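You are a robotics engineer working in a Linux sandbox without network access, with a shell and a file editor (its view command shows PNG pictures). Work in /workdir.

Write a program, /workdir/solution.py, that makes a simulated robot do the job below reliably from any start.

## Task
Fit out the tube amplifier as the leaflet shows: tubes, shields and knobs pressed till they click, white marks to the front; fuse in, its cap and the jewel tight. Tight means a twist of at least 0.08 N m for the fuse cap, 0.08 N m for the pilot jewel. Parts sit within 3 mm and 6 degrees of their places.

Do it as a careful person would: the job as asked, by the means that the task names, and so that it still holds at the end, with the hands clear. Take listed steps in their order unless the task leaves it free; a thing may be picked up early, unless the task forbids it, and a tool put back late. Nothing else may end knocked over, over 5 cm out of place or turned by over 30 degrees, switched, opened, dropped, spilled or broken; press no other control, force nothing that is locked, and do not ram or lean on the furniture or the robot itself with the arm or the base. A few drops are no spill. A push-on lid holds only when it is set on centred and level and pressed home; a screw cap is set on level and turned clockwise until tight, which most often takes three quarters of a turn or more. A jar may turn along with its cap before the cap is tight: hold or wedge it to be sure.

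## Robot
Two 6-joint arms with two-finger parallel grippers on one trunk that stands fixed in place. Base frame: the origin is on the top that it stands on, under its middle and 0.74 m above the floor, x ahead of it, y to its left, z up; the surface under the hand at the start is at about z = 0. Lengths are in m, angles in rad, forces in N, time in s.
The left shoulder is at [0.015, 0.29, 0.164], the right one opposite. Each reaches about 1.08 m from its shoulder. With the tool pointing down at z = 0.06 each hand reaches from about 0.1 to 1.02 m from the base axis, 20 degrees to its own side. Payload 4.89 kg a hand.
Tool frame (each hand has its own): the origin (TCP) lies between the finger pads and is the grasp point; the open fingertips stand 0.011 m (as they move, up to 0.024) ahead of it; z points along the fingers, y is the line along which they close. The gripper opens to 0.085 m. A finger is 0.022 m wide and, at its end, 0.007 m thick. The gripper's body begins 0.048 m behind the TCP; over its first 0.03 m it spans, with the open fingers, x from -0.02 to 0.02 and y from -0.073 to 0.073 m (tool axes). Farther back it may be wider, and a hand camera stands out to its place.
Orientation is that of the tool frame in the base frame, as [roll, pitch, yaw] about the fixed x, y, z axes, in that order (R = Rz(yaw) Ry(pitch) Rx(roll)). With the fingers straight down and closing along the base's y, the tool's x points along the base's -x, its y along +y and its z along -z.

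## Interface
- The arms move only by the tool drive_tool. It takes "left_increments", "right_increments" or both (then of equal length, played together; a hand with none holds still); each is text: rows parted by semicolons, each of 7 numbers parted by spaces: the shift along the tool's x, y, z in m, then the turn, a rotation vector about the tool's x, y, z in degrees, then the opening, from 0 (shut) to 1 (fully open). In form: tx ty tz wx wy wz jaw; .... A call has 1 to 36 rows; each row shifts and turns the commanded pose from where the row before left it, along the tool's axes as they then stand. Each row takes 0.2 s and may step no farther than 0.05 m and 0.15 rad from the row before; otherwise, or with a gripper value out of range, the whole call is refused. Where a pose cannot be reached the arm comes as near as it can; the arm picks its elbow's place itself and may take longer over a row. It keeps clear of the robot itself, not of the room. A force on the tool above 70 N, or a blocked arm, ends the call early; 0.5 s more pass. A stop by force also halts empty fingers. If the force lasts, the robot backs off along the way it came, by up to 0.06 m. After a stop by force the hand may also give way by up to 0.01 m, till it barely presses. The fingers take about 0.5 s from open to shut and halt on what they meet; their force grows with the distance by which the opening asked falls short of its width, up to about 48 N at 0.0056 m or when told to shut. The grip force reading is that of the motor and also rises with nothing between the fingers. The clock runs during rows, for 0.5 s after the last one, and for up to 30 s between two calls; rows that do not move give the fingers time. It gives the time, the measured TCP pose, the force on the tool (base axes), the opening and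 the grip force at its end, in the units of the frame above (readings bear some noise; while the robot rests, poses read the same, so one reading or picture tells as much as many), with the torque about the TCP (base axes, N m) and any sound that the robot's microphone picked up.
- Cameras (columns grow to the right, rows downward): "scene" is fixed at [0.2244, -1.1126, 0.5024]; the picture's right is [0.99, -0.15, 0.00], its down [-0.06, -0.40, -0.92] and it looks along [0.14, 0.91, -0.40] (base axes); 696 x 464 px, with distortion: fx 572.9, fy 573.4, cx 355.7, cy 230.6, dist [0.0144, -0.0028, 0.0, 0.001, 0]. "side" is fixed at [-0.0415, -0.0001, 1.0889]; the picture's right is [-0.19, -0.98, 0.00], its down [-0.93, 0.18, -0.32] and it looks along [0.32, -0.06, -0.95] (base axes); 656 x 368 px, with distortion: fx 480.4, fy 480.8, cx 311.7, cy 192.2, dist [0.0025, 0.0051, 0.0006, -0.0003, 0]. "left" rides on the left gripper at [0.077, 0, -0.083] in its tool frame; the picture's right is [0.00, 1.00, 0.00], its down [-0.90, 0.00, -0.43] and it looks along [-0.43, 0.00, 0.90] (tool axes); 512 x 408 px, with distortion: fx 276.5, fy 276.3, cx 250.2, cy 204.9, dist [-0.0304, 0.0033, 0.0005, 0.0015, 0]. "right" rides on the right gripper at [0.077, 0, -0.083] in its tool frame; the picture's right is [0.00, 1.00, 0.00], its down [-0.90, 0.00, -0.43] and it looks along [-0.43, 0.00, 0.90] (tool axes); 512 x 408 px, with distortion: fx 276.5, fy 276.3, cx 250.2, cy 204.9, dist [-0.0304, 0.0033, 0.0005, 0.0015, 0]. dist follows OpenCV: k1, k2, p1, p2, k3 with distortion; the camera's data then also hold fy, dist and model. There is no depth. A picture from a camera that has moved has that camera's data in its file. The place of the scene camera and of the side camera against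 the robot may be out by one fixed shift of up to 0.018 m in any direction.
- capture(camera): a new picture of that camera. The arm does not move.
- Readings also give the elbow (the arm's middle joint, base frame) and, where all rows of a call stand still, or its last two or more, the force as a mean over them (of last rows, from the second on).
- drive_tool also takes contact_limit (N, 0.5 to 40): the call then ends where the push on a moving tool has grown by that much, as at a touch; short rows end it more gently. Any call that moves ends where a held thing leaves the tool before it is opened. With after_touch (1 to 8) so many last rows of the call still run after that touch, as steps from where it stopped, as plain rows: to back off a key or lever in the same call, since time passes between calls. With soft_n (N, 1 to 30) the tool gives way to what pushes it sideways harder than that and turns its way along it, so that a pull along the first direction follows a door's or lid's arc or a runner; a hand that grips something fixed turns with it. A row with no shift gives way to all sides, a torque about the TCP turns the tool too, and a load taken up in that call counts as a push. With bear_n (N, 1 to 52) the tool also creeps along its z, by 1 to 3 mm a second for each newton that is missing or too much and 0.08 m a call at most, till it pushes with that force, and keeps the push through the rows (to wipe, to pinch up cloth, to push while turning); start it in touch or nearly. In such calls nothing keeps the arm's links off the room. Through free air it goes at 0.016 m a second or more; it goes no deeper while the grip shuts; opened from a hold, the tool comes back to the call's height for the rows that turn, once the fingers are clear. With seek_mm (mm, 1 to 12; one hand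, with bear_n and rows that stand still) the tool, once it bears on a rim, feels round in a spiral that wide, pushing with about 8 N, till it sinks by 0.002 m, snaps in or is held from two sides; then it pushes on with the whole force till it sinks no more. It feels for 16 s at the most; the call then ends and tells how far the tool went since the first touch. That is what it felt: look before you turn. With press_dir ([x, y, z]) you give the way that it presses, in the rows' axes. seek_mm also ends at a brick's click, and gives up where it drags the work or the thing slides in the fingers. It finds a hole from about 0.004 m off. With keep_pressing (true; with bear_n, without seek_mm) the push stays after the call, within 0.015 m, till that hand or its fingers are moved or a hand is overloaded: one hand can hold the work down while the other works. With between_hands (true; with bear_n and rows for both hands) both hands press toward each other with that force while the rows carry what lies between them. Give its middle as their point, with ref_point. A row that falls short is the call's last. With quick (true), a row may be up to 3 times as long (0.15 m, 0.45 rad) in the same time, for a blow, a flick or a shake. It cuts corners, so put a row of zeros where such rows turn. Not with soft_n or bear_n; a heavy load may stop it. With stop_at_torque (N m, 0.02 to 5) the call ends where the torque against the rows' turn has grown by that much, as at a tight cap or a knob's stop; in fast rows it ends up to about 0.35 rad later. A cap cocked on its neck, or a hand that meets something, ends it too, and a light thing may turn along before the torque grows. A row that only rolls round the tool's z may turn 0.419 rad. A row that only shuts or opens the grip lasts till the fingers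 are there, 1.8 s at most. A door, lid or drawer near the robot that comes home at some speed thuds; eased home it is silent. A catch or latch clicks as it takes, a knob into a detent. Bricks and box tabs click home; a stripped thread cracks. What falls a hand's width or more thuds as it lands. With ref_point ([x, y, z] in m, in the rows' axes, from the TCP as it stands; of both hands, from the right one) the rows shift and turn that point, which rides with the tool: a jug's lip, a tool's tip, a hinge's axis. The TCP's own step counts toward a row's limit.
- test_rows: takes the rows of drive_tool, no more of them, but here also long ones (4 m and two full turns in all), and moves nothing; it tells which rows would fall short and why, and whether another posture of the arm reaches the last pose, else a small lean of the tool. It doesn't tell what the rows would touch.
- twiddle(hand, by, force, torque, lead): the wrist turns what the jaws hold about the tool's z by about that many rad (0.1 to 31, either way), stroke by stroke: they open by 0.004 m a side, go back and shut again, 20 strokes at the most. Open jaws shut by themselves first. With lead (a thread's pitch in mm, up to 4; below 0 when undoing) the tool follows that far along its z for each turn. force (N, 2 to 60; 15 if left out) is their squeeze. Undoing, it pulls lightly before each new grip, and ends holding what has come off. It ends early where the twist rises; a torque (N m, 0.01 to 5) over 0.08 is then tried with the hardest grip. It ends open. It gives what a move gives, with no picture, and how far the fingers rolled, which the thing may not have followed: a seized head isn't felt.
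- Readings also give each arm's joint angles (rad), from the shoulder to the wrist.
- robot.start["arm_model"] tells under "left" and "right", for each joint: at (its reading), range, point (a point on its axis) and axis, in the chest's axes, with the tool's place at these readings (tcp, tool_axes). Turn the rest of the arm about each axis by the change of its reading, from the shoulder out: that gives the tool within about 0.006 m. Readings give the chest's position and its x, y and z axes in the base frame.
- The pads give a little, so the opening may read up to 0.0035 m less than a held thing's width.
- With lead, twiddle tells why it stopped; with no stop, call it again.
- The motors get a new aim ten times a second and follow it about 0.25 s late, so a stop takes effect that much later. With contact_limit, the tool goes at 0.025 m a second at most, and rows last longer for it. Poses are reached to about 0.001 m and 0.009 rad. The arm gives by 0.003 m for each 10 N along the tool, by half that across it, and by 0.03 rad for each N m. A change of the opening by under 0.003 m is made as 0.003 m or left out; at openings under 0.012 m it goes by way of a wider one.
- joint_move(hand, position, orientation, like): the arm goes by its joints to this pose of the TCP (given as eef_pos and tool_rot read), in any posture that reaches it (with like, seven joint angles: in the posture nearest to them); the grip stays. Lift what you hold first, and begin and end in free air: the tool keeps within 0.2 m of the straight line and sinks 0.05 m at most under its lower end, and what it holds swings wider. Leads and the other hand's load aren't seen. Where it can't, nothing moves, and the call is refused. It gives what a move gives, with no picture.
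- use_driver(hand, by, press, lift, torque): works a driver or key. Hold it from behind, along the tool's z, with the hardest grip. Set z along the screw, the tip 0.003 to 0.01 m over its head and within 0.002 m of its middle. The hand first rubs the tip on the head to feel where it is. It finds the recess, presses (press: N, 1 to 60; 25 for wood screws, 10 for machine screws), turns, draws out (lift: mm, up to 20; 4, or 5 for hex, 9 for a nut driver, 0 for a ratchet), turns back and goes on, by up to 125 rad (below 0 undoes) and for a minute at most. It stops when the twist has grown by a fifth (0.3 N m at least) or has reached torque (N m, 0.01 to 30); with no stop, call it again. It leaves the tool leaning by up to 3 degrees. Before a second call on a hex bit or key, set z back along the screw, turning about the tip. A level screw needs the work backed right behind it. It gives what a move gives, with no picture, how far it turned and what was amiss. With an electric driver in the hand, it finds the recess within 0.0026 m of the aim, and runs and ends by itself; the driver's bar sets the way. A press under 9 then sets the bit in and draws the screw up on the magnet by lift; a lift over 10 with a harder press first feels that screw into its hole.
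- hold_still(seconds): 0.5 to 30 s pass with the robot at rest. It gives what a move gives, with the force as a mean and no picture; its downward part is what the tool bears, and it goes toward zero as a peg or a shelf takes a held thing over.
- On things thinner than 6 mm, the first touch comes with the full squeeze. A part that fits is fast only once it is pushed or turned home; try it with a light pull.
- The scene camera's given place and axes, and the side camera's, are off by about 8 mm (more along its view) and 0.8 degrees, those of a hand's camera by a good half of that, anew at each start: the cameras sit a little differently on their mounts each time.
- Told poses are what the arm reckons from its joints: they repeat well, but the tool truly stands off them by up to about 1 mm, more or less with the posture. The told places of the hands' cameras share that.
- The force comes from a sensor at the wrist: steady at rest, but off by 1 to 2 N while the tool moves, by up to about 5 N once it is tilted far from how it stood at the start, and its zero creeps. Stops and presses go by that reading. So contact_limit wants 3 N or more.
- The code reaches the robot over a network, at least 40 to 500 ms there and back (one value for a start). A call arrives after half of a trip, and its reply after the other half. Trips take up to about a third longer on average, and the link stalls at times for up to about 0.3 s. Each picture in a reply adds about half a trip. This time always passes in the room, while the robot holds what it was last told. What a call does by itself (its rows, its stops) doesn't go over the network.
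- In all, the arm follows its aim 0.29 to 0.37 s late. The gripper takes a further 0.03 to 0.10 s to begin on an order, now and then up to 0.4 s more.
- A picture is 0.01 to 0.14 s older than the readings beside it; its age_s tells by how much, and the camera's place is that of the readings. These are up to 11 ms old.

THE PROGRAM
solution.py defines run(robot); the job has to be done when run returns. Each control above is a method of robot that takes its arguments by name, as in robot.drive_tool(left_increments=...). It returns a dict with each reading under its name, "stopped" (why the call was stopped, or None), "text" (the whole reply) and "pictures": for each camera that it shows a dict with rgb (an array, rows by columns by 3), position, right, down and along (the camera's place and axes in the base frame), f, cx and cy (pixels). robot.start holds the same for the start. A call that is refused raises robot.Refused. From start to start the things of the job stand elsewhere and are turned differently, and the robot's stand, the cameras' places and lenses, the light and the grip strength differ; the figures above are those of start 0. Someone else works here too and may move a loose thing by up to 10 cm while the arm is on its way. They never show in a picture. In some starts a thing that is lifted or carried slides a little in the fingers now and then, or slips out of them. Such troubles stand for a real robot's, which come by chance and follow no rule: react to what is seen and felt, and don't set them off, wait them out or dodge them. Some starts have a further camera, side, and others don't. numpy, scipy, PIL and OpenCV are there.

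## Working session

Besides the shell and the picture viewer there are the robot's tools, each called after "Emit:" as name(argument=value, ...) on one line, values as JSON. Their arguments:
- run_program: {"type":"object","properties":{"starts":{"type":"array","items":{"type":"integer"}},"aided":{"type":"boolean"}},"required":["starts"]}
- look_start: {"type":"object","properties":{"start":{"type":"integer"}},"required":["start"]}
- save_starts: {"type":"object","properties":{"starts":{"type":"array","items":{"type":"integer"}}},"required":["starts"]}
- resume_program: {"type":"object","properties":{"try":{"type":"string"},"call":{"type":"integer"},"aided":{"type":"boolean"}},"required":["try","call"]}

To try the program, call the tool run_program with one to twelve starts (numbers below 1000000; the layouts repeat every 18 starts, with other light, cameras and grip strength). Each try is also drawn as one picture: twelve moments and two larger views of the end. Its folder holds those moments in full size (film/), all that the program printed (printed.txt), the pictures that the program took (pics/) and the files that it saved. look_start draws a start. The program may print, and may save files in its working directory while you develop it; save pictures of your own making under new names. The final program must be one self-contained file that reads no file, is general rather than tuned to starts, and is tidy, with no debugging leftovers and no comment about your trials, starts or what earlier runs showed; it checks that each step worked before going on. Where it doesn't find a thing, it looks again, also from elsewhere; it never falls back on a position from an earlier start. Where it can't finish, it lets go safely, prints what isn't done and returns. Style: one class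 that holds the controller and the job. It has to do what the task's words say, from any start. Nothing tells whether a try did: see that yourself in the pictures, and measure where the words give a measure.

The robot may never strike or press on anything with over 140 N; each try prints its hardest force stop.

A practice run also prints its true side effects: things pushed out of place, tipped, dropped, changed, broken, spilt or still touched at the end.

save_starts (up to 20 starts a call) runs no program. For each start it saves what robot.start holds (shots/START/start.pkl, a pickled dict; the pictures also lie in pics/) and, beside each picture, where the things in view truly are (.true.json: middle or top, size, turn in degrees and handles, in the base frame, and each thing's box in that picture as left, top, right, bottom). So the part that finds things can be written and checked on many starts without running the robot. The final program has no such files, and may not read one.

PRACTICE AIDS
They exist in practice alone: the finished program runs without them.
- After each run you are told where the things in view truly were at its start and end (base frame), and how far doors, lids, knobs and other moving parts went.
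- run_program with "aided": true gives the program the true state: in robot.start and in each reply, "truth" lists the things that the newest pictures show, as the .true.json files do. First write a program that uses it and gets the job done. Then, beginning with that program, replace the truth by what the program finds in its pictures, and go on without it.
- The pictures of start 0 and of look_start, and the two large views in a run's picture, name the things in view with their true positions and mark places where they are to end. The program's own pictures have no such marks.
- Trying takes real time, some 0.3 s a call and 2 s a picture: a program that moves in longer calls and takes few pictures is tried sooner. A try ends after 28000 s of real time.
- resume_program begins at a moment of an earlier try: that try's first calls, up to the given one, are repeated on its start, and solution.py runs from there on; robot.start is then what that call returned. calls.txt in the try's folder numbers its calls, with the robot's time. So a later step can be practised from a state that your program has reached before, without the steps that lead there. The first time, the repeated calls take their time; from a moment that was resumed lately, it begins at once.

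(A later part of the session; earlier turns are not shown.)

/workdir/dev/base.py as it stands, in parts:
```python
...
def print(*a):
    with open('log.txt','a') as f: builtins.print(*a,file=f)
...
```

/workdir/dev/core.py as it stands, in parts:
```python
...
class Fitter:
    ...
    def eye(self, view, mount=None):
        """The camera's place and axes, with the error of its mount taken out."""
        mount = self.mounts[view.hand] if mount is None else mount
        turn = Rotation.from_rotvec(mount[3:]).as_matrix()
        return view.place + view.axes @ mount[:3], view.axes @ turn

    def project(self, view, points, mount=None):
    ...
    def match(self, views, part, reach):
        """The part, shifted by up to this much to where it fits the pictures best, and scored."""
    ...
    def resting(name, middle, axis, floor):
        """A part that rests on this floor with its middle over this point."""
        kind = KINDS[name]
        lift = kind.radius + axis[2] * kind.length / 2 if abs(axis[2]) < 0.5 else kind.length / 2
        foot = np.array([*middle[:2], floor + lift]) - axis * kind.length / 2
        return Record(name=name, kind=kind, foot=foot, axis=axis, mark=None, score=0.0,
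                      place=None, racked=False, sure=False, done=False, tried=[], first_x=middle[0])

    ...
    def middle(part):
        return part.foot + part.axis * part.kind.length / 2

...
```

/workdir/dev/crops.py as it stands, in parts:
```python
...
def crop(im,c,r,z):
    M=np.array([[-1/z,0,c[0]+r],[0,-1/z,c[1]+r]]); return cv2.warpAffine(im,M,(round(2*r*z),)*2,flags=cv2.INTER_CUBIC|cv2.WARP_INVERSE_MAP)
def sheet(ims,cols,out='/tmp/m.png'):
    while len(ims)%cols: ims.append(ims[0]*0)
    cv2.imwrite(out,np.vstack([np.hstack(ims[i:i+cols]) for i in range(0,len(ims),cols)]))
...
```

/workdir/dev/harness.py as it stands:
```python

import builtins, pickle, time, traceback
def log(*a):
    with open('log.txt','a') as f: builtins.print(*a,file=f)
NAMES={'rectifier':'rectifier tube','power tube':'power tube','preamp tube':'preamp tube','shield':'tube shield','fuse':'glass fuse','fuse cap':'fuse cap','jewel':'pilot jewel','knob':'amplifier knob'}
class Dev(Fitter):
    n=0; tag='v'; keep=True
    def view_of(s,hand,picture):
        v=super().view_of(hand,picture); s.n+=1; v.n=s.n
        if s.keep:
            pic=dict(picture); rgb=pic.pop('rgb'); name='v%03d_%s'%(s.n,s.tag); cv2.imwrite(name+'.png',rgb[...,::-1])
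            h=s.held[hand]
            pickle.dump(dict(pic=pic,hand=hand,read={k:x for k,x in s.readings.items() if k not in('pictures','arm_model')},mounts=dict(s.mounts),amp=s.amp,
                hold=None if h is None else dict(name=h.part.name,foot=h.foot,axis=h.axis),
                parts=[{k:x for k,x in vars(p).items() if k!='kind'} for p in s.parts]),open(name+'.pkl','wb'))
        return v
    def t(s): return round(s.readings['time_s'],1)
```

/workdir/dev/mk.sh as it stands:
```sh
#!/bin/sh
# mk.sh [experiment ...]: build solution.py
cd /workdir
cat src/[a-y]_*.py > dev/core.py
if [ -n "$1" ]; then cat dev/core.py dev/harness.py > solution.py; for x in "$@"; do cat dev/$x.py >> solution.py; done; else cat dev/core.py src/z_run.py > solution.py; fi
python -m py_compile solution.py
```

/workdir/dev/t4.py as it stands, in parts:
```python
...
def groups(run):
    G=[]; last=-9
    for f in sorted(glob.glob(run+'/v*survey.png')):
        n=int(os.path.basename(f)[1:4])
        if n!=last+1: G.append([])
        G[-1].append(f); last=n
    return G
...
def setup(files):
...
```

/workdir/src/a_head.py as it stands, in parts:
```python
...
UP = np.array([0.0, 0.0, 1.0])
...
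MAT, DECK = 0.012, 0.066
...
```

Emit:
run_program(starts=[142,143,147,148,149,150,151,152], aided=true)

```text
start 142: the program ran to its end; ended at 2522 s after 1252 calls; force stops 0; side effects: none; picture: runs/041_start142/film.png
truly, at the start (base frame, m): rectifier tube middle [0.31, 0.355, 0.052], turned -40.0 degrees; power tube middle [0.44, 0.355, 0.06], turned -150.0 degrees; power tube middle [0.375, 0.355, 0.06], turned -65.0 degrees; preamp tube middle [0.44, 0.285, 0.04], turned -90.0 degrees; tube shield middle [0.475, -0.175, 0.04], turned -90.0 degrees; preamp tube middle [0.375, 0.285, 0.04], turned -90.0 degrees; tube shield middle [0.409, -0.175, 0.04], turned -90.0 degrees; preamp tube middle [0.31, 0.285, 0.04], turned -90.0 degrees; tube shield middle [0.343, -0.175, 0.04], turned -90.0 degrees; fuse cap middle [0.417, -0.276, 0.025], turned 114.0 degrees; pilot jewel middle [0.45, -0.218, 0.023], turned 177.0 degrees; amplifier knob middle [0.258, -0.185, 0.022], turned 175.0 degrees; amplifier knob middle [0.36, -0.25, 0.022], turned -140.0 degrees; amplifier knob middle [0.299, -0.25, 0.022], turned -20.0 degrees; amplifier knob middle [0.238, -0.25, 0.022], turned -110.0 degrees; amplifier leaflet middle [0.637, -0.319, 0.133], turned -90.0 degrees
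truly, at the end (base frame, m): glass fuse middle [0.352, 0.184, 0.09], turned -89.0 degrees; rectifier tube middle [0.416, 0.108, 0.105], turned -91.0 degrees; power tube middle [0.416, -0.004, 0.113], turned -89.0 degrees; power tube middle [0.416, 0.052, 0.113], turned -89.0 degrees; preamp tube middle [0.358, -0.004, 0.096], turned -120.0 degrees; tube shield middle [0.358, 0.108, 0.102], turned -90.0 degrees; preamp tube middle [0.358, 0.052, 0.096], turned -79.0 degrees; tube shield middle [0.358, 0.052, 0.102], turned -135.0 degrees; preamp tube middle [0.358, 0.108, 0.096], turned -90.0 degrees; tube shield middle [0.358, -0.004, 0.102], turned -92.0 degrees; fuse cap middle [0.352, 0.184, 0.098], turned 86.0 degrees; pilot jewel middle [0.352, -0.08, 0.08], turned 178.0 degrees; amplifier knob middle [0.258, -0.184, 0.022], turned 175.0 degrees; amplifier knob middle [0.3, 0.021, 0.08], turned -73.0 degrees; amplifier knob middle [0.299, -0.249, 0.022], turned -20.0 degrees; amplifier knob middle [0.303, 0.053, 0.076], turned -77.0 degrees
Looking again, since it was dropped.
Looking again, since it was dropped.
Looking again, since it was dropped.
Looking again, since the fingers missed the knob.
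Looking again, since the fingers missed the knob.
Looking again, since the fingers missed the knob.
Looking again, since the fingers missed the knob.

start 143: the program ran to its end; ended at 1853 s after 1051 calls; force stops 0; side effects: none; picture: runs/041_start143/film.png
truly, at the start (base frame, m): glass fuse middle [0.245, 0.185, 0.028], turned -90.0 degrees; rectifier tube middle [0.31, 0.255, 0.052], turned -40.0 degrees; power tube middle [0.44, 0.255, 0.06], turned -150.0 degrees; power tube middle [0.375, 0.255, 0.06], turned -65.0 degrees; preamp tube middle [0.44, 0.185, 0.04], turned -90.0 degrees; tube shield middle [0.475, -0.275, 0.04], turned -90.0 degrees; preamp tube middle [0.375, 0.185, 0.04], turned -90.0 degrees; tube shield middle [0.409, -0.275, 0.04], turned -90.0 degrees; preamp tube middle [0.31, 0.185, 0.04], turned -90.0 degrees; tube shield middle [0.343, -0.275, 0.04], turned -90.0 degrees; fuse cap middle [0.494, -0.33, 0.025], turned 65.0 degrees; pilot jewel middle [0.366, -0.397, 0.023], turned 161.0 degrees; amplifier knob middle [0.275, -0.275, 0.022], turned -55.0 degrees; amplifier knob middle [0.36, -0.35, 0.022], turned -140.0 degrees; amplifier knob middle [0.299, -0.35, 0.022], turned -20.0 degrees; amplifier knob middle [0.238, -0.35, 0.022], turned -110.0 degrees
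truly, at the end (base frame, m): glass fuse middle [0.352, 0.082, 0.09], turned -90.0 degrees; rectifier tube middle [0.416, 0.006, 0.105], turned -90.0 degrees; power tube middle [0.416, -0.106, 0.113], turned -90.0 degrees; power tube middle [0.416, -0.05, 0.113], turned -89.0 degrees; preamp tube middle [0.358, -0.106, 0.096], turned -120.0 degrees; tube shield middle [0.358, 0.006, 0.102], turned -88.0 degrees; preamp tube middle [0.358, -0.05, 0.096], turned -76.0 degrees; tube shield middle [0.358, -0.05, 0.102], turned -29.0 degrees; preamp tube middle [0.358, 0.006, 0.096], turned -90.0 degrees; tube shield middle [0.358, -0.106, 0.102], turned -92.0 degrees; fuse cap middle [0.352, 0.082, 0.098], turned -66.0 degrees; pilot jewel middle [0.352, -0.182, 0.08], turned -158.0 degrees; amplifier knob middle [0.275, -0.275, 0.022], turned -55.0 degrees; amplifier knob middle [0.36, -0.35, 0.022], turned -140.0 degrees; amplifier knob middle [0.351, -0.131, 0.081], turned -162.0 degrees; amplifier knob middle [0.503, -0.196, 0.022], turned -99.0 degrees
Looking again, since the shield is no longer where it was seen.
Looking again, since it was dropped.
Looking again, since there is nowhere to take the fuse cap.
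Looking again, since it was dropped.
Looking again, since it was dropped.
Looking again, since there is no way to take the knob.
Looking again, since there is no way to take the knob.
Looking again, since there is no way to take the knob.
Looking again, since there is no way to take the knob.

start 147: the program ran to its end; ended at 3940 s after 2236 calls; force stops 0; side effects: none; picture: runs/041_start147/film.png
truly, at the start (base frame, m): rectifier tube middle [0.26, 0.305, 0.052], turned -40.0 degrees; power tube middle [0.39, 0.305, 0.06], turned -150.0 degrees; power tube middle [0.325, 0.305, 0.06], turned -65.0 degrees; preamp tube middle [0.39, 0.235, 0.04], turned -90.0 degrees; tube shield middle [0.425, -0.225, 0.04], turned -90.0 degrees; preamp tube middle [0.325, 0.235, 0.04], turned -90.0 degrees; tube shield middle [0.359, -0.225, 0.04], turned -90.0 degrees; preamp tube middle [0.26, 0.235, 0.04], turned -90.0 degrees; tube shield middle [0.293, -0.225, 0.04], turned -90.0 degrees; fuse cap middle [0.348, -0.372, 0.01], turned 176.0 degrees; pilot jewel middle [0.444, -0.295, 0.023], turned 40.0 degrees; amplifier knob middle [0.218, -0.241, 0.022], turned 81.0 degrees; amplifier knob middle [0.304, -0.318, 0.022], turned -37.0 degrees; amplifier knob middle [0.249, -0.3, 0.022], turned -20.0 degrees; amplifier knob middle [0.188, -0.3, 0.022], turned -110.0 degrees; amplifier leaflet middle [0.59, -0.365, 0.133], turned -90.0 degrees
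truly, at the end (base frame, m): glass fuse middle [0.303, 0.132, 0.09], turned -65.0 degrees; rectifier tube middle [0.366, 0.056, 0.105], turned -89.0 degrees; power tube middle [0.367, -0.056, 0.113], turned -90.0 degrees; power tube middle [0.366, 0.0, 0.113], turned -89.0 degrees; preamp tube middle [0.309, -0.056, 0.096], turned -120.0 degrees; tube shield middle [0.308, 0.056, 0.102], turned -91.0 degrees; preamp tube middle [0.308, 0.0, 0.096], turned -76.0 degrees; tube shield middle [0.242, -0.257, 0.027], turned 178.0 degrees; preamp tube middle [0.308, 0.056, 0.096], turned -90.0 degrees; tube shield middle [0.309, -0.056, 0.102], turned -91.0 degrees; fuse cap middle [0.302, 0.132, 0.098], turned -120.0 degrees; pilot jewel middle [0.303, -0.132, 0.08], turned 40.0 degrees; amplifier knob middle [0.218, -0.242, 0.022], turned 82.0 degrees; amplifier knob middle [0.25, 0.093, 0.079], turned -89.0 degrees; amplifier knob middle [0.251, -0.031, 0.079], turned -90.0 degrees; amplifier knob middle [0.25, 0.031, 0.079], turned -87.0 degrees
Looking again, since it was dropped.
Looking again, since the fingers missed the shield.
Looking again, since the fingers missed the shield.
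Looking again, since the fingers missed the shield.
Looking again, since the fingers missed the shield.
Looking again, since the fingers missed the shield.
Looking again, since the fingers missed the jewel.
Looking again, since it was dropped.
Looking again, since it was dropped.
Looking again, since no knob was found.
Looking again, since no knob was found.
Looking again, since no knob was found.
Looking again, since no knob was found.

start 148: the program ran to its end; ended at 2576 s after 1306 calls; force stops 0; side effects: none; picture: runs/041_start148/film.png
truly, at the start (base frame, m): rectifier tube middle [0.31, 0.255, 0.052], turned -40.0 degrees; power tube middle [0.44, 0.255, 0.06], turned -150.0 degrees; power tube middle [0.375, 0.255, 0.06], turned -65.0 degrees; preamp tube middle [0.44, 0.185, 0.04], turned -90.0 degrees; tube shield middle [0.475, -0.275, 0.04], turned -90.0 degrees; preamp tube middle [0.375, 0.185, 0.04], turned -90.0 degrees; tube shield middle [0.409, -0.275, 0.04], turned -90.0 degrees; preamp tube middle [0.31, 0.185, 0.04], turned -90.0 degrees; tube shield middle [0.343, -0.275, 0.04], turned -90.0 degrees; fuse cap middle [0.504, -0.389, 0.025], turned -123.0 degrees; pilot jewel middle [0.38, -0.394, 0.023], turned -1.0 degrees; amplifier knob middle [0.275, -0.275, 0.022], turned -55.0 degrees; amplifier knob middle [0.36, -0.35, 0.022], turned -140.0 degrees; amplifier knob middle [0.299, -0.35, 0.022], turned -20.0 degrees; amplifier knob middle [0.238, -0.35, 0.022], turned -110.0 degrees; amplifier leaflet middle [0.635, -0.44, 0.133], turned -90.0 degrees
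truly, at the end (base frame, m): glass fuse middle [0.352, 0.083, 0.09], turned -159.0 degrees; rectifier tube middle [0.416, 0.007, 0.105], turned -90.0 degrees; power tube middle [0.416, -0.105, 0.113], turned -89.0 degrees; power tube middle [0.416, -0.049, 0.113], turned -90.0 degrees; preamp tube middle [0.358, -0.105, 0.096], turned -125.0 degrees; tube shield middle [0.358, 0.007, 0.102], turned -88.0 degrees; preamp tube middle [0.358, -0.049, 0.096], turned -76.0 degrees; tube shield middle [0.358, -0.049, 0.102], turned -135.0 degrees; preamp tube middle [0.358, 0.007, 0.096], turned -90.0 degrees; tube shield middle [0.358, -0.105, 0.102], turned -90.0 degrees; fuse cap middle [0.352, 0.083, 0.098], turned -120.0 degrees; pilot jewel middle [0.352, -0.181, 0.08], turned 29.0 degrees; amplifier knob middle [0.284, -0.328, 0.023], turned 13.0 degrees; amplifier knob middle [0.3, -0.08, 0.079], turned -88.0 degrees; amplifier knob middle [0.299, -0.35, 0.022], turned -20.0 degrees; amplifier knob middle [0.266, -0.345, 0.022], turned -96.0 degrees
Looking again, since it was dropped.
Looking again, since it was dropped.
Looking again, since it was dropped.
Looking again, since the fingers missed the knob.
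Looking again, since the fingers missed the knob.
Looking again, since the fingers missed the knob.
Looking again, since the fingers missed the knob.

start 149: the program ran to its end; ended at 1715 s after 1093 calls; force stops 0; side effects: none; picture: runs/041_start149/film.png
truly, at the start (base frame, m): rectifier tube middle [0.26, 0.305, 0.052], turned -40.0 degrees; power tube middle [0.39, 0.305, 0.06], turned -150.0 degrees; power tube middle [0.325, 0.305, 0.06], turned -65.0 degrees; preamp tube middle [0.39, 0.235, 0.04], turned -90.0 degrees; tube shield middle [0.425, -0.225, 0.04], turned -90.0 degrees; preamp tube middle [0.325, 0.235, 0.04], turned -90.0 degrees; tube shield middle [0.359, -0.225, 0.04], turned -90.0 degrees; preamp tube middle [0.26, 0.235, 0.04], turned -90.0 degrees; tube shield middle [0.293, -0.225, 0.04], turned -90.0 degrees; fuse cap middle [0.443, -0.348, 0.025], turned 88.0 degrees; pilot jewel middle [0.369, -0.282, 0.023], turned -64.0 degrees; amplifier knob middle [0.212, -0.211, 0.022], turned -52.0 degrees; amplifier knob middle [0.31, -0.3, 0.022], turned -140.0 degrees; amplifier knob middle [0.249, -0.3, 0.022], turned -20.0 degrees; amplifier knob middle [0.188, -0.3, 0.022], turned -110.0 degrees; amplifier leaflet middle [0.585, -0.39, 0.133], turned -90.0 degrees
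truly, at the end (base frame, m): glass fuse middle [0.303, 0.133, 0.09], turned -90.0 degrees; rectifier tube middle [0.366, 0.056, 0.105], turned -91.0 degrees; power tube middle [0.366, -0.056, 0.113], turned -89.0 degrees; power tube middle [0.366, 0.0, 0.113], turned -90.0 degrees; preamp tube middle [0.308, -0.056, 0.096], turned -123.0 degrees; tube shield middle [0.308, 0.056, 0.102], turned -90.0 degrees; preamp tube middle [0.308, 0.0, 0.096], turned -75.0 degrees; tube shield middle [0.308, 0.0, 0.102], turned -135.0 degrees; preamp tube middle [0.308, 0.056, 0.096], turned -90.0 degrees; tube shield middle [0.308, -0.056, 0.102], turned -90.0 degrees; fuse cap middle [0.302, 0.132, 0.098], turned 89.0 degrees; pilot jewel middle [0.316, -0.152, 0.077], turned -78.0 degrees; amplifier knob middle [0.25, 0.093, 0.079], turned -90.0 degrees; amplifier knob middle [0.25, 0.031, 0.079], turned -89.0 degrees; amplifier knob middle [0.25, -0.031, 0.079], turned -88.0 degrees; amplifier knob middle [0.25, -0.093, 0.079], turned -87.0 degrees
Looking again, since it was dropped.
Looking again, since there is no way to take the jewel.
Looking again, since there is no way to take the jewel.
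Looking again, since there is no way to take the jewel.
Looking again, since there is no way to take the jewel.
Looking again, since there is no way to take the jewel.
Looking again, since it was dropped.
Looking again, since it was dropped.
Looking again, since a move was stopped: stopped in row 4 (right hand): the held thing left the tool; the commanded pose is now the measured one.

start 150: the program ran to its end; ended at 2731 s after 1492 calls; force stops 0; side effects: none; picture: runs/041_start150/film.png
truly, at the start (base frame, m): rectifier tube middle [0.26, 0.355, 0.052], turned -40.0 degrees; power tube middle [0.39, 0.355, 0.06], turned -150.0 degrees; power tube middle [0.325, 0.355, 0.06], turned -65.0 degrees; preamp tube middle [0.39, 0.285, 0.04], turned -90.0 degrees; tube shield middle [0.425, -0.175, 0.04], turned -90.0 degrees; preamp tube middle [0.325, 0.285, 0.04], turned -90.0 degrees; tube shield middle [0.359, -0.175, 0.04], turned -90.0 degrees; preamp tube middle [0.26, 0.285, 0.04], turned -90.0 degrees; tube shield middle [0.312, -0.182, 0.027], turned 0.0 degrees; fuse cap middle [0.352, -0.225, 0.025], turned -91.0 degrees; pilot jewel middle [0.408, -0.334, 0.011], turned 180.0 degrees; amplifier knob middle [0.225, -0.175, 0.022], turned -55.0 degrees; amplifier knob middle [0.31, -0.25, 0.022], turned -140.0 degrees; amplifier knob middle [0.249, -0.25, 0.022], turned -20.0 degrees; amplifier knob middle [0.188, -0.263, 0.022], turned -64.0 degrees; amplifier leaflet middle [0.585, -0.34, 0.133], turned -90.0 degrees
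truly, at the end (base frame, m): glass fuse middle [0.302, 0.182, 0.09], turned -60.0 degrees; rectifier tube middle [0.366, 0.106, 0.105], turned -91.0 degrees; power tube middle [0.366, -0.006, 0.113], turned -89.0 degrees; power tube middle [0.366, 0.05, 0.113], turned -91.0 degrees; preamp tube middle [0.308, -0.006, 0.096], turned -121.0 degrees; tube shield middle [0.308, 0.106, 0.102], turned -90.0 degrees; preamp tube middle [0.308, 0.05, 0.096], turned -76.0 degrees; tube shield middle [0.308, 0.05, 0.102], turned -135.0 degrees; preamp tube middle [0.308, 0.106, 0.096], turned -90.0 degrees; tube shield middle [0.308, -0.006, 0.102], turned -75.0 degrees; fuse cap middle [0.303, 0.182, 0.098], turned 159.0 degrees; pilot jewel middle [0.302, -0.082, 0.08], turned 172.0 degrees; amplifier knob middle [0.225, -0.175, 0.022], turned -55.0 degrees; amplifier knob middle [0.31, -0.25, 0.022], turned -140.0 degrees; amplifier knob middle [0.249, -0.25, 0.022], turned -20.0 degrees; amplifier knob middle [0.29, 0.072, 0.076], turned 14.0 degrees
Looking again, since it was dropped.
Looking again, since it was dropped.
Looking again, since there is no way to take the knob.
Looking again, since there is no way to take the knob.
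Looking again, since there is no way to take the knob.
Looking again, since there is no way to take the knob.
Looking again, since there is no way to take the knob.

start 151: the program ran to its end; ended at 3360 s after 1801 calls; force stops 0; side effects: none; picture: runs/041_start151/film.png
truly, at the start (base frame, m): rectifier tube middle [0.26, 0.305, 0.052], turned -40.0 degrees; power tube middle [0.39, 0.305, 0.06], turned -150.0 degrees; power tube middle [0.325, 0.305, 0.06], turned -65.0 degrees; preamp tube middle [0.39, 0.235, 0.04], turned -90.0 degrees; tube shield middle [0.425, -0.225, 0.04], turned -90.0 degrees; preamp tube middle [0.325, 0.235, 0.04], turned -90.0 degrees; tube shield middle [0.359, -0.225, 0.04], turned -90.0 degrees; preamp tube middle [0.26, 0.235, 0.04], turned -90.0 degrees; tube shield middle [0.293, -0.225, 0.04], turned -90.0 degrees; fuse cap middle [0.367, -0.3, 0.025], turned -90.0 degrees; pilot jewel middle [0.329, -0.348, 0.023], turned -110.0 degrees; amplifier knob middle [0.225, -0.225, 0.022], turned -55.0 degrees; amplifier knob middle [0.31, -0.3, 0.022], turned -140.0 degrees; amplifier knob middle [0.249, -0.3, 0.022], turned -20.0 degrees; amplifier knob middle [0.188, -0.3, 0.022], turned -110.0 degrees; amplifier leaflet middle [0.592, -0.424, 0.133], turned -89.0 degrees
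truly, at the end (base frame, m): glass fuse middle [0.303, 0.132, 0.09], turned -90.0 degrees; rectifier tube middle [0.367, 0.055, 0.105], turned -89.0 degrees; power tube middle [0.367, -0.057, 0.113], turned -90.0 degrees; power tube middle [0.367, -0.001, 0.113], turned -90.0 degrees; preamp tube middle [0.309, -0.057, 0.096], turned -122.0 degrees; tube shield middle [0.395, -0.084, 0.094], turned -90.0 degrees; preamp tube middle [0.309, -0.001, 0.096], turned -75.0 degrees; tube shield middle [0.309, -0.001, 0.102], turned -135.0 degrees; preamp tube middle [0.309, 0.055, 0.096], turned -90.0 degrees; tube shield middle [0.309, -0.057, 0.102], turned -89.0 degrees; fuse cap middle [0.303, 0.131, 0.098], turned -91.0 degrees; pilot jewel middle [0.303, -0.133, 0.08], turned -96.0 degrees; amplifier knob middle [0.251, 0.092, 0.079], turned -92.0 degrees; amplifier knob middle [0.251, -0.094, 0.079], turned -89.0 degrees; amplifier knob middle [0.251, 0.03, 0.079], turned -90.0 degrees; amplifier knob middle [0.251, -0.032, 0.079], turned -87.0 degrees
Looking again, since it was dropped.
Looking again, since there is no way to take the shield.
Looking again, since there is no way to take the shield.
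Looking again, since there is no way to take the shield.
Looking again, since there is no way to take the shield.
Looking again, since there is no way to take the shield.
Looking again, since it was dropped.
Looking again, since it was dropped.
Looking again, since a move was stopped: stopped in row 4 (right hand): the held thing left the tool; the commanded pose is now the measured one.

start 152: the program ran to its end; ended at 1733 s after 1036 calls; force stops 0; side effects: none; picture: runs/041_start152/film.png
truly, at the start (base frame, m): rectifier tube middle [0.31, 0.255, 0.052], turned -40.0 degrees; power tube middle [0.44, 0.255, 0.06], turned -150.0 degrees; power tube middle [0.375, 0.255, 0.06], turned -65.0 degrees; preamp tube middle [0.44, 0.185, 0.04], turned -90.0 degrees; tube shield middle [0.475, -0.275, 0.04], turned -90.0 degrees; preamp tube middle [0.375, 0.185, 0.04], turned -90.0 degrees; tube shield middle [0.409, -0.275, 0.04], turned -90.0 degrees; preamp tube middle [0.31, 0.185, 0.04], turned -90.0 degrees; tube shield middle [0.343, -0.275, 0.04], turned -90.0 degrees; fuse cap middle [0.363, -0.395, 0.025], turned 18.0 degrees; pilot jewel middle [0.403, -0.459, 0.01], turned 3.0 degrees; amplifier knob middle [0.267, -0.256, 0.022], turned 29.0 degrees; amplifier knob middle [0.36, -0.35, 0.022], turned -140.0 degrees; amplifier knob middle [0.299, -0.35, 0.022], turned -20.0 degrees; amplifier knob middle [0.236, -0.362, 0.022], turned -38.0 degrees; amplifier leaflet middle [0.644, -0.458, 0.133], turned -90.0 degrees
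truly, at the end (base frame, m): glass fuse middle [0.352, 0.082, 0.09], turned -90.0 degrees; rectifier tube middle [0.417, 0.006, 0.105], turned -90.0 degrees; power tube middle [0.417, -0.106, 0.113], turned -90.0 degrees; power tube middle [0.417, -0.05, 0.113], turned -89.0 degrees; preamp tube middle [0.359, -0.106, 0.096], turned -121.0 degrees; tube shield middle [0.359, 0.006, 0.102], turned -90.0 degrees; preamp tube middle [0.359, -0.05, 0.096], turned -75.0 degrees; tube shield middle [0.359, -0.05, 0.102], turned -135.0 degrees; preamp tube middle [0.359, 0.006, 0.096], turned -91.0 degrees; tube shield middle [0.359, -0.106, 0.102], turned -90.0 degrees; fuse cap middle [0.353, 0.082, 0.098], turned 53.0 degrees; pilot jewel middle [0.353, -0.182, 0.08], turned 45.0 degrees; amplifier knob middle [0.301, 0.043, 0.079], turned -88.0 degrees; amplifier knob middle [0.301, -0.019, 0.079], turned -87.0 degrees; amplifier knob middle [0.301, -0.081, 0.079], turned -91.0 degrees; amplifier knob middle [0.301, -0.143, 0.079], turned -89.0 degrees
Looking again, since it was dropped.
Looking again, since it was dropped.
Looking again, since it was dropped.
```

```bash
cd /workdir
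for r in 142 143 147 148 149 150 151 152; do echo "== $r"; grep -E "dropped .* at|  truth \[|GAVE" runs/041_start$r/log.txt | cut -c1-170 | uniq | head -9; done
```

```text
== 142
 779.3 #437 !! dropped fuse cap at [  69. -297.  163.]
       truth []
1338.2 #699 !! dropped knob at [ -80. -214.  129.]
       truth []
1394.3 #731 !! dropped knob at [-57.  -1. 167.]
       truth [(' knob', [-57, -3, 76], 0)]
       truth [(' knob', [-57, 0, 76], 0)]
2512.9 #1248 TROUBLE GAVE UP knob the fingers missed the knob
== 143
       truth []
 669.1 #425 !! dropped fuse cap at [ 85.   0. 215.]
       truth [('e cap', [85, -1, 79], 0)]
       truth [('e cap', [87, -1, 79], 0)]
1364.7 #796 !! dropped knob at [  87. -145.  208.]
       truth [(' knob', [144, -147, 22], 0)]
1414.1 #828 !! dropped knob at [  18. -123.  178.]
       truth [(' knob', [-8, -82, 81], 74), (' knob', [144, -147, 22], 0)]
1837.5 #1044 TROUBLE GAVE UP knob there is no way to take the knob
== 147
 405.1 #305 !! dropped shield at [  48. -160.  236.]
       truth [('hield', [-68, -256, 27], 90), ('e cap', [38, -371, 10], 89)]
1790.7 #1028 TROUBLE GAVE UP shield the fingers missed the shield
       truth [('hield', [-68, -256, 27], 90)]
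2553.7 #1443 !! dropped knob at [  17. -192.  170.]
       truth [('hield', [-68, -257, 27], 90), (' knob', [13, -196, 22], 0)]
2764.6 #1556 !! dropped knob at [  31. -202.  126.]
       truth [('hield', [-68, -257, 27], 90), (' knob', [30, -199, 22], 0)]
       truth [('hield', [-69, -257, 27], 90)]
== 148
 693.3 #399 !! dropped fuse cap at [ 141. -337.  128.]
       truth []
1231.0 #648 !! dropped knob at [ -88. -289.  127.]
       truth []
1286.4 #680 !! dropped knob at [ -16. -136.  179.]
       truth [(' knob', [-76, -278, 23], 8)]
       truth [(' knob', [-75, -279, 23], 8)]
       truth [(' knob', [-76, -279, 23], 8)]
2559.7 #1298 TROUBLE GAVE UP knob the fingers missed the knob
== 149
 798.6 #497 !! dropped jewel at [   4. -152.  173.]
       truth [('jewel', [5, -152, 77], 0)]
1085.6 #654 TROUBLE GAVE UP jewel there is no way to take the jewel
1122.5 #681 !! dropped knob at [  13. -190.  168.]
       truth [('jewel', [5, -152, 77], 0), (' knob', [11, -192, 22], 0)]
1175.5 #735 !! dropped knob at [  59. -233.  126.]
       truth [('jewel', [5, -152, 77], 0), (' knob', [11, -192, 22], 0)]
       truth [('jewel', [5, -152, 77], 0)]
== 150
 766.9 #498 !! dropped fuse cap at [ 60. -46. 211.]
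       truth [('e cap', [232, -80, 10], 89), ('jewel', [96, -385, 11], 165)]
1527.2 #896 !! dropped knob at [ -4.  34. 208.]
       truth [(' knob', [-20, 22, 76], 180)]
2711.2 #1484 TROUBLE GAVE UP knob there is no way to take the knob
== 151
 552.1 #357 !! dropped shield at [ 84. -82. 238.]
       truth [('hield', [84, -82, 94], 0)]
1728.0 #922 TROUBLE GAVE UP shield there is no way to take the shield
2311.5 #1203 !! dropped knob at [ -24. -209.  167.]
       truth [('hield', [85, -83, 94], 0), (' knob', [-26, -209, 22], 0)]
2700.4 #1437 !! dropped knob at [ -27. -160.  171.]
       truth [('hield', [84, -83, 94], 0), (' knob', [-27, -160, 76], 0)]
       truth [('hield', [83, -83, 94], 0)]
== 152
 475.9 #316 !! dropped shield at [  48. -225.  208.]
       truth [('jewel', [43, -408, 10], 90), (' knob', [-93, -205, 22], 0)]
1193.2 #699 !! dropped knob at [ 64. -76. 208.]
       truth [(' knob', [-93, -206, 22], 0), (' knob', [110, -210, 23], 101)]
1243.5 #731 !! dropped knob at [  27. -169.  176.]
       truth [(' knob', [-93, -206, 22], 0), (' knob', [30, -194, 22], 0), (' knob', [110, -210, 23], 101)]
```

```bash
cd /workdir; n=$(grep -n "dropped knob at \[-57" runs/041_start142/log.txt | cut -d: -f1); sed -n "$n,+42p" runs/041_start142/log.txt | cut -c1-170; echo; n=$(grep -n "dropped shield" runs/041_start147/log.txt | cut -d: -f1); sed -n "$n,+62p" runs/041_start147/log.txt | cut -c1-170 | grep -v "^       \(knob\|jewel\|fuse\)" | tail -32
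```

```text
1394.3 #731 !! dropped knob at [-57.  -1. 167.]
1394.3 #731 TROUBLE RuntimeError('it was dropped') ['  File "solution.py", line 434, in travel', '    ~~~~~~~~~^^^^^^^^^^^^^', "    s.L('!! dropped',s.held[h].part.name,'
1567.6 #822 survey right amp [0.3604 0.0517 0.0027]
       knob foot[ 359.9 -248.3   12. ] ax[0. 0. 1.] mark None sc 0.74
       knob foot[ 258.  -182.9   12. ] ax[0. 0. 1.] mark None sc 0.74
       knob foot[ 299.2 -248.3   12. ] ax[0. 0. 1.] mark None sc 0.74
       truth [(' knob', [-57, -3, 76], 0)]
1567.6 #822 FIT knob foot[ 359.9 -248.3   12. ] ax[0. 0. 1.] mark None sc 0.74 (-0.06, -0.031)
1603.0 #825    mark v103 exam 126.8/0.45 | truth d[-0.5  0.7 -0.5] mark 130 T0
1603.0 #825  examined knob foot[ 359.9 -248.3   12. ] ax[0. 0. 1.] mark 126.8 sc 0.78 | truth d[-0.1  0.7 -0.5] mark 130 T0
1603.0 #827  plan knob (-0.06, -0.031) [ 359.9 -248.3   41.3] y-53 t0 home cpu 0.3 calls 2
1608.8 #830    seen knob foot[ 359.9 -248.3   12. ] ax[0. 0. 1.] mark 126.8 sc 0.83 | truth d[-0.1  0.7 -0.5] mark 130 T0
1608.8 #830    mark v104 pick 128.5/0.51 | truth d[-0.1  0.7 -0.5] mark 130 T0
1623.0 #837  picked True open 0.0208 foot [ 1.1 -0.  29.2]
1623.0 #838  insert [301.5  20.7  98.7] y-1 t-0
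1628.7 #841    amp moved [-0.4  1.3] -0.04 extra views 0
1633.7 #843    feel True [-0.3 -0.  13. ] F [-0.8 -0.1  0.6]
1637.3 #844     {'bear_n': 8, 'seek_mm': 4} [299.9  20.9 103. ] y-1.0 F [-0.8  0.   0.5] Tz 0.02  or is held from two sides; the commanded pose is now the measured one 
1645.6 #850    mark v106 align -163.0/0.45 | truth d[ 0.3  1.  -1. ] mark -163 T0
1656.6 #856    feel True [ 0.6 -0.1  9.3] F [-0.4  0.4  0.8]
1659.3 #857 TROUBLE RuntimeError('the fingers missed the knob') ['                                     ~~~~~~~~~~~~~^^^^^', '    self.take(hand, part, self.upright_grasp(
1820.5 #946 survey right amp [ 0.3603  0.053  -0.0142]
       knob foot[ 257.8 -182.8   12. ] ax[0. 0. 1.] mark None sc 0.75
       knob foot[ 299.1 -248.6   12. ] ax[0. 0. 1.] mark None sc 0.74
       truth [(' knob', [-57, 0, 76], 0)]
1820.5 #946 FIT knob foot[300.3  22.   69.5] ax[0. 0. 1.] mark -163.0 sc 0.83 (-0.06, -0.031)
1820.5 #948  plan knob (-0.06, -0.031) [300.3  22.   98.8] y17 t0 home cpu 0.5 calls 2
1865.3 #953    feel True [-1.1  0.   9.7] F [-0.6 -0.2  1.2]
1868.0 #954 TROUBLE RuntimeError('the fingers missed the knob') ["    r=super().pick(h,p,g); s.L(' picked',r,'open',s.opening(h),'foot',(s.held[h].foot*1000).round(1)); r
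2040.5 #1046 survey right amp [ 0.3603  0.053  -0.0142]
       knob foot[ 257.8 -182.7   12. ] ax[0. 0. 1.] mark None sc 0.75
       knob foot[ 299.2 -248.4   12. ] ax[0. 0. 1.] mark None sc 0.74
       truth [(' knob', [-57, 0, 76], 0)]
2040.5 #1046 FIT knob foot[300.3  22.   69.5] ax[0. 0. 1.] mark -163.0 sc 0.83 (-0.06, -0.031)
2040.5 #1048  plan knob (-0.06, -0.031) [300.3  22.   98.8] y17 t0 home cpu 0.5 calls 2
2085.4 #1053    feel True [ 0.5 -0.4  9.4] F [-0.4  0.   1. ]
2088.1 #1054 TROUBLE RuntimeError('the fingers missed the knob') ["    r=super().pick(h,p,g); s.L(' picked',r,'open',s.opening(h),'foot',(s.held[h].foot*1000).round(1)); 
2253.7 #1143 survey right amp [ 0.3603  0.053  -0.0142]
       knob foot[ 258.  -182.3   12. ] ax[0. 0. 1.] mark None sc 0.75
       knob foot[ 299.3 -248.4   12. ] ax[0. 0. 1.] mark None sc 0.74
       truth [(' knob', [-57, 0, 76], 0)]
2253.7 #1143 FIT knob foot[300.3  22.   69.5] ax[0. 0. 1.] mark -163.0 sc 0.83 (-0.06, -0.031)
2253.7 #1145  plan knob (-0.06, -0.031) [300.3  22.   98.8] y17 t0 home cpu 0.5 calls 2

       shield foot[ 241.5 -283.6   27. ] ax[0. 1. 0.] mark None sc 0.66
       truth [('hield', [-68, -256, 27], 90), ('e cap', [38, -371, 10], 89)]
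 805.4 #516 FIT shield foot[ 425.2 -225.3   12. ] ax[0. 0. 1.] mark None sc 0.91 (-0.002, 0.056)
 805.4 #516  examined shield foot[ 425.2 -225.3   12. ] ax[0. 0. 1.] mark None sc 0.91 | truth d[ 0.2 -0.3 -0.5] mark -180 T0
 805.4 #518  plan shield (-0.002, 0.056) [ 425.2 -225.3   67.7] y-0 t0 home cpu 0.4 calls 2
 840.4 #521    seen shield foot[ 426.  -225.3   12. ] ax[0. 0. 1.] mark None sc 0.92 | truth d[ 1.  -0.3 -0.5] mark -180 T0
 851.2 #528  picked True open 0.0295 foot [ 1.3  0.  57.9]
 851.2 #529  insert [309.2  55.4 131.9] y-0 t-0
 862.4 #534    feel True [-0.   0.7  4.5] F [-0.5  0.1  0.1]
 870.3 #541    feel True [0.1 0.5 4.2] F [-0.6  0.7  0.4]
 872.2 #542     {'bear_n': 15} [308.6  56.7 153.9] y-0.2 F [-2.1 -0.7 16. ] Tz -0.01  
 874.0 #543     {'bear_n': 25} [308.6  56.5 152.5] y-0.2 F [-5.2 -5.  26. ] Tz 0.0  CLICK
 875.3 #544 DONE shield
 875.3 #544 FIT shield foot[ 241.5 -283.6   27. ] ax[0. 1. 0.] mark None sc 0.66 (-0.002, 0.0)
 895.8 #555    end v111 1.25 cos 0.82
 895.8 #555  examined shield foot[ 242.  -283.6   27. ] ax[0. 1. 0.] mark None sc 0.71 | truth d[-0.   0.9  0. ] mark 89 T90
 895.8 #557  plan shield (-0.002, 0.0) [ 242.  -245.1   40.5] y-90 t-20 upright cpu 0.5 calls 2
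 898.6 #560    seen shield foot[ 244.2 -288.6   27. ] ax[-0.03  1.    0.  ] mark None sc 0.76 | truth d[ 1.2 -4.1  0. ] mark 89 T90
 905.9 #565    feel True [-0.6  4.4 15.4] F [1.1 0.8 1.1]
 907.9 #566 TROUBLE RuntimeError('the fingers missed the shield') ["    r=super().pick(h,p,g); s.L(' picked',r,'open',s.opening(h),'foot',(s.held[h].foot*1000).round(1));
1045.5 #660 survey right amp [ 0.3102 -0.0005 -0.0377]
       shield foot[ 241.5 -283.6   27. ] ax[0. 1. 0.] mark None sc 0.66
       truth [('hield', [-68, -256, 27], 90), ('e cap', [38, -371, 10], 89)]
1045.5 #660 FIT shield foot[ 241.5 -283.6   27. ] ax[0. 1. 0.] mark None sc 0.66 (-0.002, 0.0)
1097.1 #670    end v145 1.21 cos 0.82
1097.1 #670  examined shield foot[ 241.9 -283.6   27. ] ax[0. 1. 0.] mark None sc 0.71 | truth d[-0.1  0.9  0. ] mark 89 T90
1097.1 #672  plan shield (-0.002, 0.0) [ 241.9 -245.2   40.5] y-90 t-20 upright cpu 0.5 calls 2
1099.9 #675    seen shield foot[ 244.1 -288.4   27. ] ax[-0.03  1.    0.  ] mark None sc 0.76 | truth d[ 1.1 -3.9  0. ] mark 89 T90
1107.3 #680    feel True [ 0.5  5.6 15.4] F [0.7 0.4 1.1]
1109.3 #681 TROUBLE RuntimeError('the fingers missed the shield') ["    r=super().pick(h,p,g); s.L(' picked',r,'open',s.opening(h),'foot',(s.held[h].foot*1000).round(1));
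1270.6 #775 survey right amp [ 0.3102 -0.0005 -0.0377]
       shield foot[ 241.8 -283.3   27. ] ax[0. 1. 0.] mark None sc 0.65
```

```bash
cd /workdir; n=$(grep -n "dropped knob at \[ -16" runs/041_start148/log.txt | cut -d: -f1); sed -n "$n,+50p" runs/041_start148/log.txt | cut -c1-170; cat dev/cr2.py | head -20
```

```text
1286.4 #680 !! dropped knob at [ -16. -136.  179.]
1286.4 #680 TROUBLE RuntimeError('it was dropped') ['  File "solution.py", line 434, in travel', '    ~~~~~~~~~^^^^^^^^^^^^^', "    s.L('!! dropped',s.held[h].part.name,'
1467.1 #775 survey right amp [ 0.3597 -0.0496  0.1903]
       knob foot[ 360.  -349.6   12. ] ax[0. 0. 1.] mark None sc 0.81
       knob foot[ 298.8 -349.7   12. ] ax[0. 0. 1.] mark None sc 0.67
       knob foot[ 266.4 -344.7   12. ] ax[0. 0. 1.] mark None sc 0.65
       truth [(' knob', [-76, -278, 23], 8)]
1467.1 #775 FIT knob foot[ 360.  -349.6   12. ] ax[0. 0. 1.] mark None sc 0.81 (-0.06, -0.031)
1502.8 #778    mark v99 exam 127.6/0.46 | truth d[-0.   0.4 -0.5] mark 130 T0
1502.8 #778  examined knob foot[ 360.  -349.6   12. ] ax[0. 0. 1.] mark 127.6 sc 0.89 | truth d[-0.   0.4 -0.5] mark 130 T0
1502.8 #780  plan knob (-0.06, -0.031) [ 360.  -349.6   41.3] y-52 t0 home cpu 0.4 calls 2
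1508.7 #783    seen knob foot[ 360.  -349.6   12. ] ax[0. 0. 1.] mark 127.6 sc 0.88 | truth d[-0.   0.4 -0.5] mark 130 T0
1508.7 #783    mark v100 pick 128.1/0.50 | truth d[-0.   0.4 -0.5] mark 130 T0
1522.7 #790  picked True open 0.0207 foot [ 0.1  0.  28.7]
1522.7 #791  insert [300.  -80.8  98.2] y0 t0
1533.5 #796    feel True [-2.  -1.  13.6] F [ 0.3 -0.4  0. ]
1538.8 #797     {'bear_n': 8, 'seek_mm': 4} [299.8 -80.4  99.2] y0.1 F [-0.1 -0.9  0.8] Tz -0.03  or is held from two sides; the commanded pose is now the measured one 
1546.8 #803    mark v102 align -178.6/0.43 | truth d[ 0.5  0.  -1. ] mark -178 T0
1555.1 #808    feel True [0.6 0.5 3.3] F [ 0.7 -0.7  0.5]
1557.3 #809     {'bear_n': 15} [301.7 -79.2 112.8] y0.1 F [-1.9 -1.2 15.3] Tz -0.03  
1559.6 #810     {'bear_n': 25} [301.6 -78.9 112.6] y0.1 F [-2.6 -6.  26.6] Tz -0.02  
1561.8 #811     {'bear_n': 33} [301.8 -78.9 112.4] y0.1 F [-6.1 -3.7 34.1] Tz -0.05  
1564.1 #812     {'bear_n': 41} [301.7 -78.8 111.6] y0.1 F [-8.  -7.3 40.3] Tz -0.04  CLICK
1570.4 #817    mark v103 align -179.0/0.42 | truth d[ 0.4 -0.1 -0. ] mark -178 T0
1570.4 #817 DONE knob
1570.4 #817 FIT knob foot[ 266.4 -344.7   12. ] ax[0. 0. 1.] mark None sc 0.65 (-0.06, 0.093)
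1590.9 #826    mark v106 exam 172.9/0.39 | truth d[ 1.1  0.7 -0.5] mark 174 T0
1590.9 #826  examined knob foot[ 266.7 -344.3   12. ] ax[0. 0. 1.] mark 172.9 sc 0.71 | truth d[ 0.7  0.7 -0.5] mark 174 T0
1590.9 #833  plan knob (-0.06, 0.093) [ 270.1 -344.8   43.3] y-7 t15 upright cpu 1.1 calls 7
1598.5 #836    seen knob foot[ 266.7 -344.3   12. ] ax[0. 0. 1.] mark 172.9 sc 0.76 | truth d[ 0.7  0.7 -0.5] mark 174 T0
1598.5 #836    mark v107 pick 173.2/0.43 | truth d[ 0.7  0.7 -0.5] mark 174 T0
1608.2 #841    feel True [ 2.1 -0.7 15.1] F [ 1.2 -0.3  0.1]
1610.7 #842 TROUBLE RuntimeError('the fingers missed the knob') ["    r=super().pick(h,p,g); s.L(' picked',r,'open',s.opening(h),'foot',(s.held[h].foot*1000).round(1)); r
1781.9 #936 survey right amp [ 0.3603 -0.0489  0.1759]
       knob foot[ 298.6 -349.4   12. ] ax[0. 0. 1.] mark None sc 0.68
       knob foot[ 266.9 -344.3   12. ] ax[0. 0. 1.] mark None sc 0.65
       truth [(' knob', [-75, -279, 23], 8)]
1781.9 #936 FIT knob foot[ 298.6 -349.4   12. ] ax[0. 0. 1.] mark None sc 0.68 (-0.06, 0.031)
1815.9 #939    mark v138 exam -104.9/0.42 | truth d[-0.4  0.6 -0.5] mark -110 T0
1815.9 #939  examined knob foot[ 298.6 -349.4   12. ] ax[0. 0. 1.] mark -104.9 sc 0.76 | truth d[-0.4  0.6 -0.5] mark -110 T0
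1815.9 #941  plan knob (-0.06, 0.031) [ 298.6 -349.4   41.3] y0 t0 upright cpu 0.8 calls 2
1820.6 #944    seen knob foot[ 299.4 -349.4   12. ] ax[0. 0. 1.] mark -104.9 sc 0.77 | truth d[ 0.4  0.6 -0.5] mark -110 T0
1820.6 #944    mark v139 pick -109.3/0.44 | truth d[ 0.4  0.6 -0.5] mark -110 T0
1830.3 #949    feel True [ 0.  -0.9 14.4] F [ 0.6 -0.6  0.7]
1832.7 #950 TROUBLE RuntimeError('the fingers missed the knob') ["    r=super().pick(h,p,g); s.L(' picked',r,'open',s.opening(h),'foot',(s.held[h].foot*1000).round(1)); r
2013.0 #1044 survey right amp [ 0.3603 -0.0489  0.1759]
       knob foot[ 298.7 -349.4   12. ] ax[0. 0. 1.] mark None sc 0.68
       knob foot[ 265.8 -344.5   12. ] ax[0. 0. 1.] mark None sc 0.66
       truth [(' knob', [-76, -279, 23], 8)]
2013.0 #1044 FIT knob foot[ 265.8 -344.5   12. ] ax[0. 0. 1.] mark None sc 0.66 (-0.06, 0.093)
2064.8 #1053    mark v172 exam 174.9/0.37 | truth d[ 1.3  0.8 -0.5] mark 173 T0
"""cr2.py r zoom cols run:n ... : crops round the picture's middle"""
from crops import *
r=int(sys.argv[1]); z=float(sys.argv[2]); cols=int(sys.argv[3]); ims=[]; s=fitter()
for a in sys.argv[4:]:
    run,n=a.split(':'); f=glob.glob('/workdir/runs/%s/v%03d_*.png'%(run,int(n)))[0]
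    v=load(s,f,True); im=crop((255*(v.raw[...,::-1]/255)**0.7).astype(np.uint8),v.middle,r,z); cv2.putText(im,a+os.path.basename(f)[4:-4],(2,11),0,0.4,(0,255,255)); ims.append(im)
sheet(ims,cols)
```

```bash
cd /workdir/dev; sh mk.sh; cat > p.py <<'EOF'
from t4 import *
ims=[]
for r,at,p,fl in ((142,101,(.303,.049),DECK),(148,97,(.284,-.328),MAT)):
    g=[g for g in groups('../runs/041_start%d'%r) if int(os.path.basename(g[0])[1:4])<=at<=int(os.path.basename(g[-1])[1:4])][0]
    s,vs,names,T=setup(g); part=s.resting('knob',np.array(p),UP,fl); out=[]
    print(r,g[0],len(g),'all',s.match(vs,part,.002).score); k=0
    for v in vs:
        f=s.match([v],part,.002); m=s.middle(part); c=s.project(v,m)
        if (f.score!=0.1*(fl==DECK)) and k<12:
            dist=np.linalg.norm(s.eye(v)[0]-m); R=int(.05/dist*276); k+=1
            b=np.dstack([v.bench*255]*3); b[v.known<.5]=(90,0,0)
            two=[cv2.resize(crop(np.uint8(x),c,R,3),(120,120),interpolation=cv2.INTER_AREA) for x in (v.raw[...,::-1].copy(),b)]
            cv2.putText(two[0],'%.2f d%.2f'%(f.score,dist),(2,11),0,.4,(0,255,255)); ims.append(np.vstack(two))
    while len(ims)%12: ims.append(ims[0]*0)
sheet(ims,12)
EOF
rm -f /tmp/m.png; timeout 300 python p.py
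```

```text
142 ../runs/041_start142/v074_survey.png 29 all 0.5391215082356202
148 ../runs/041_start148/v069_survey.png 30 all 0.5576493238933417
```

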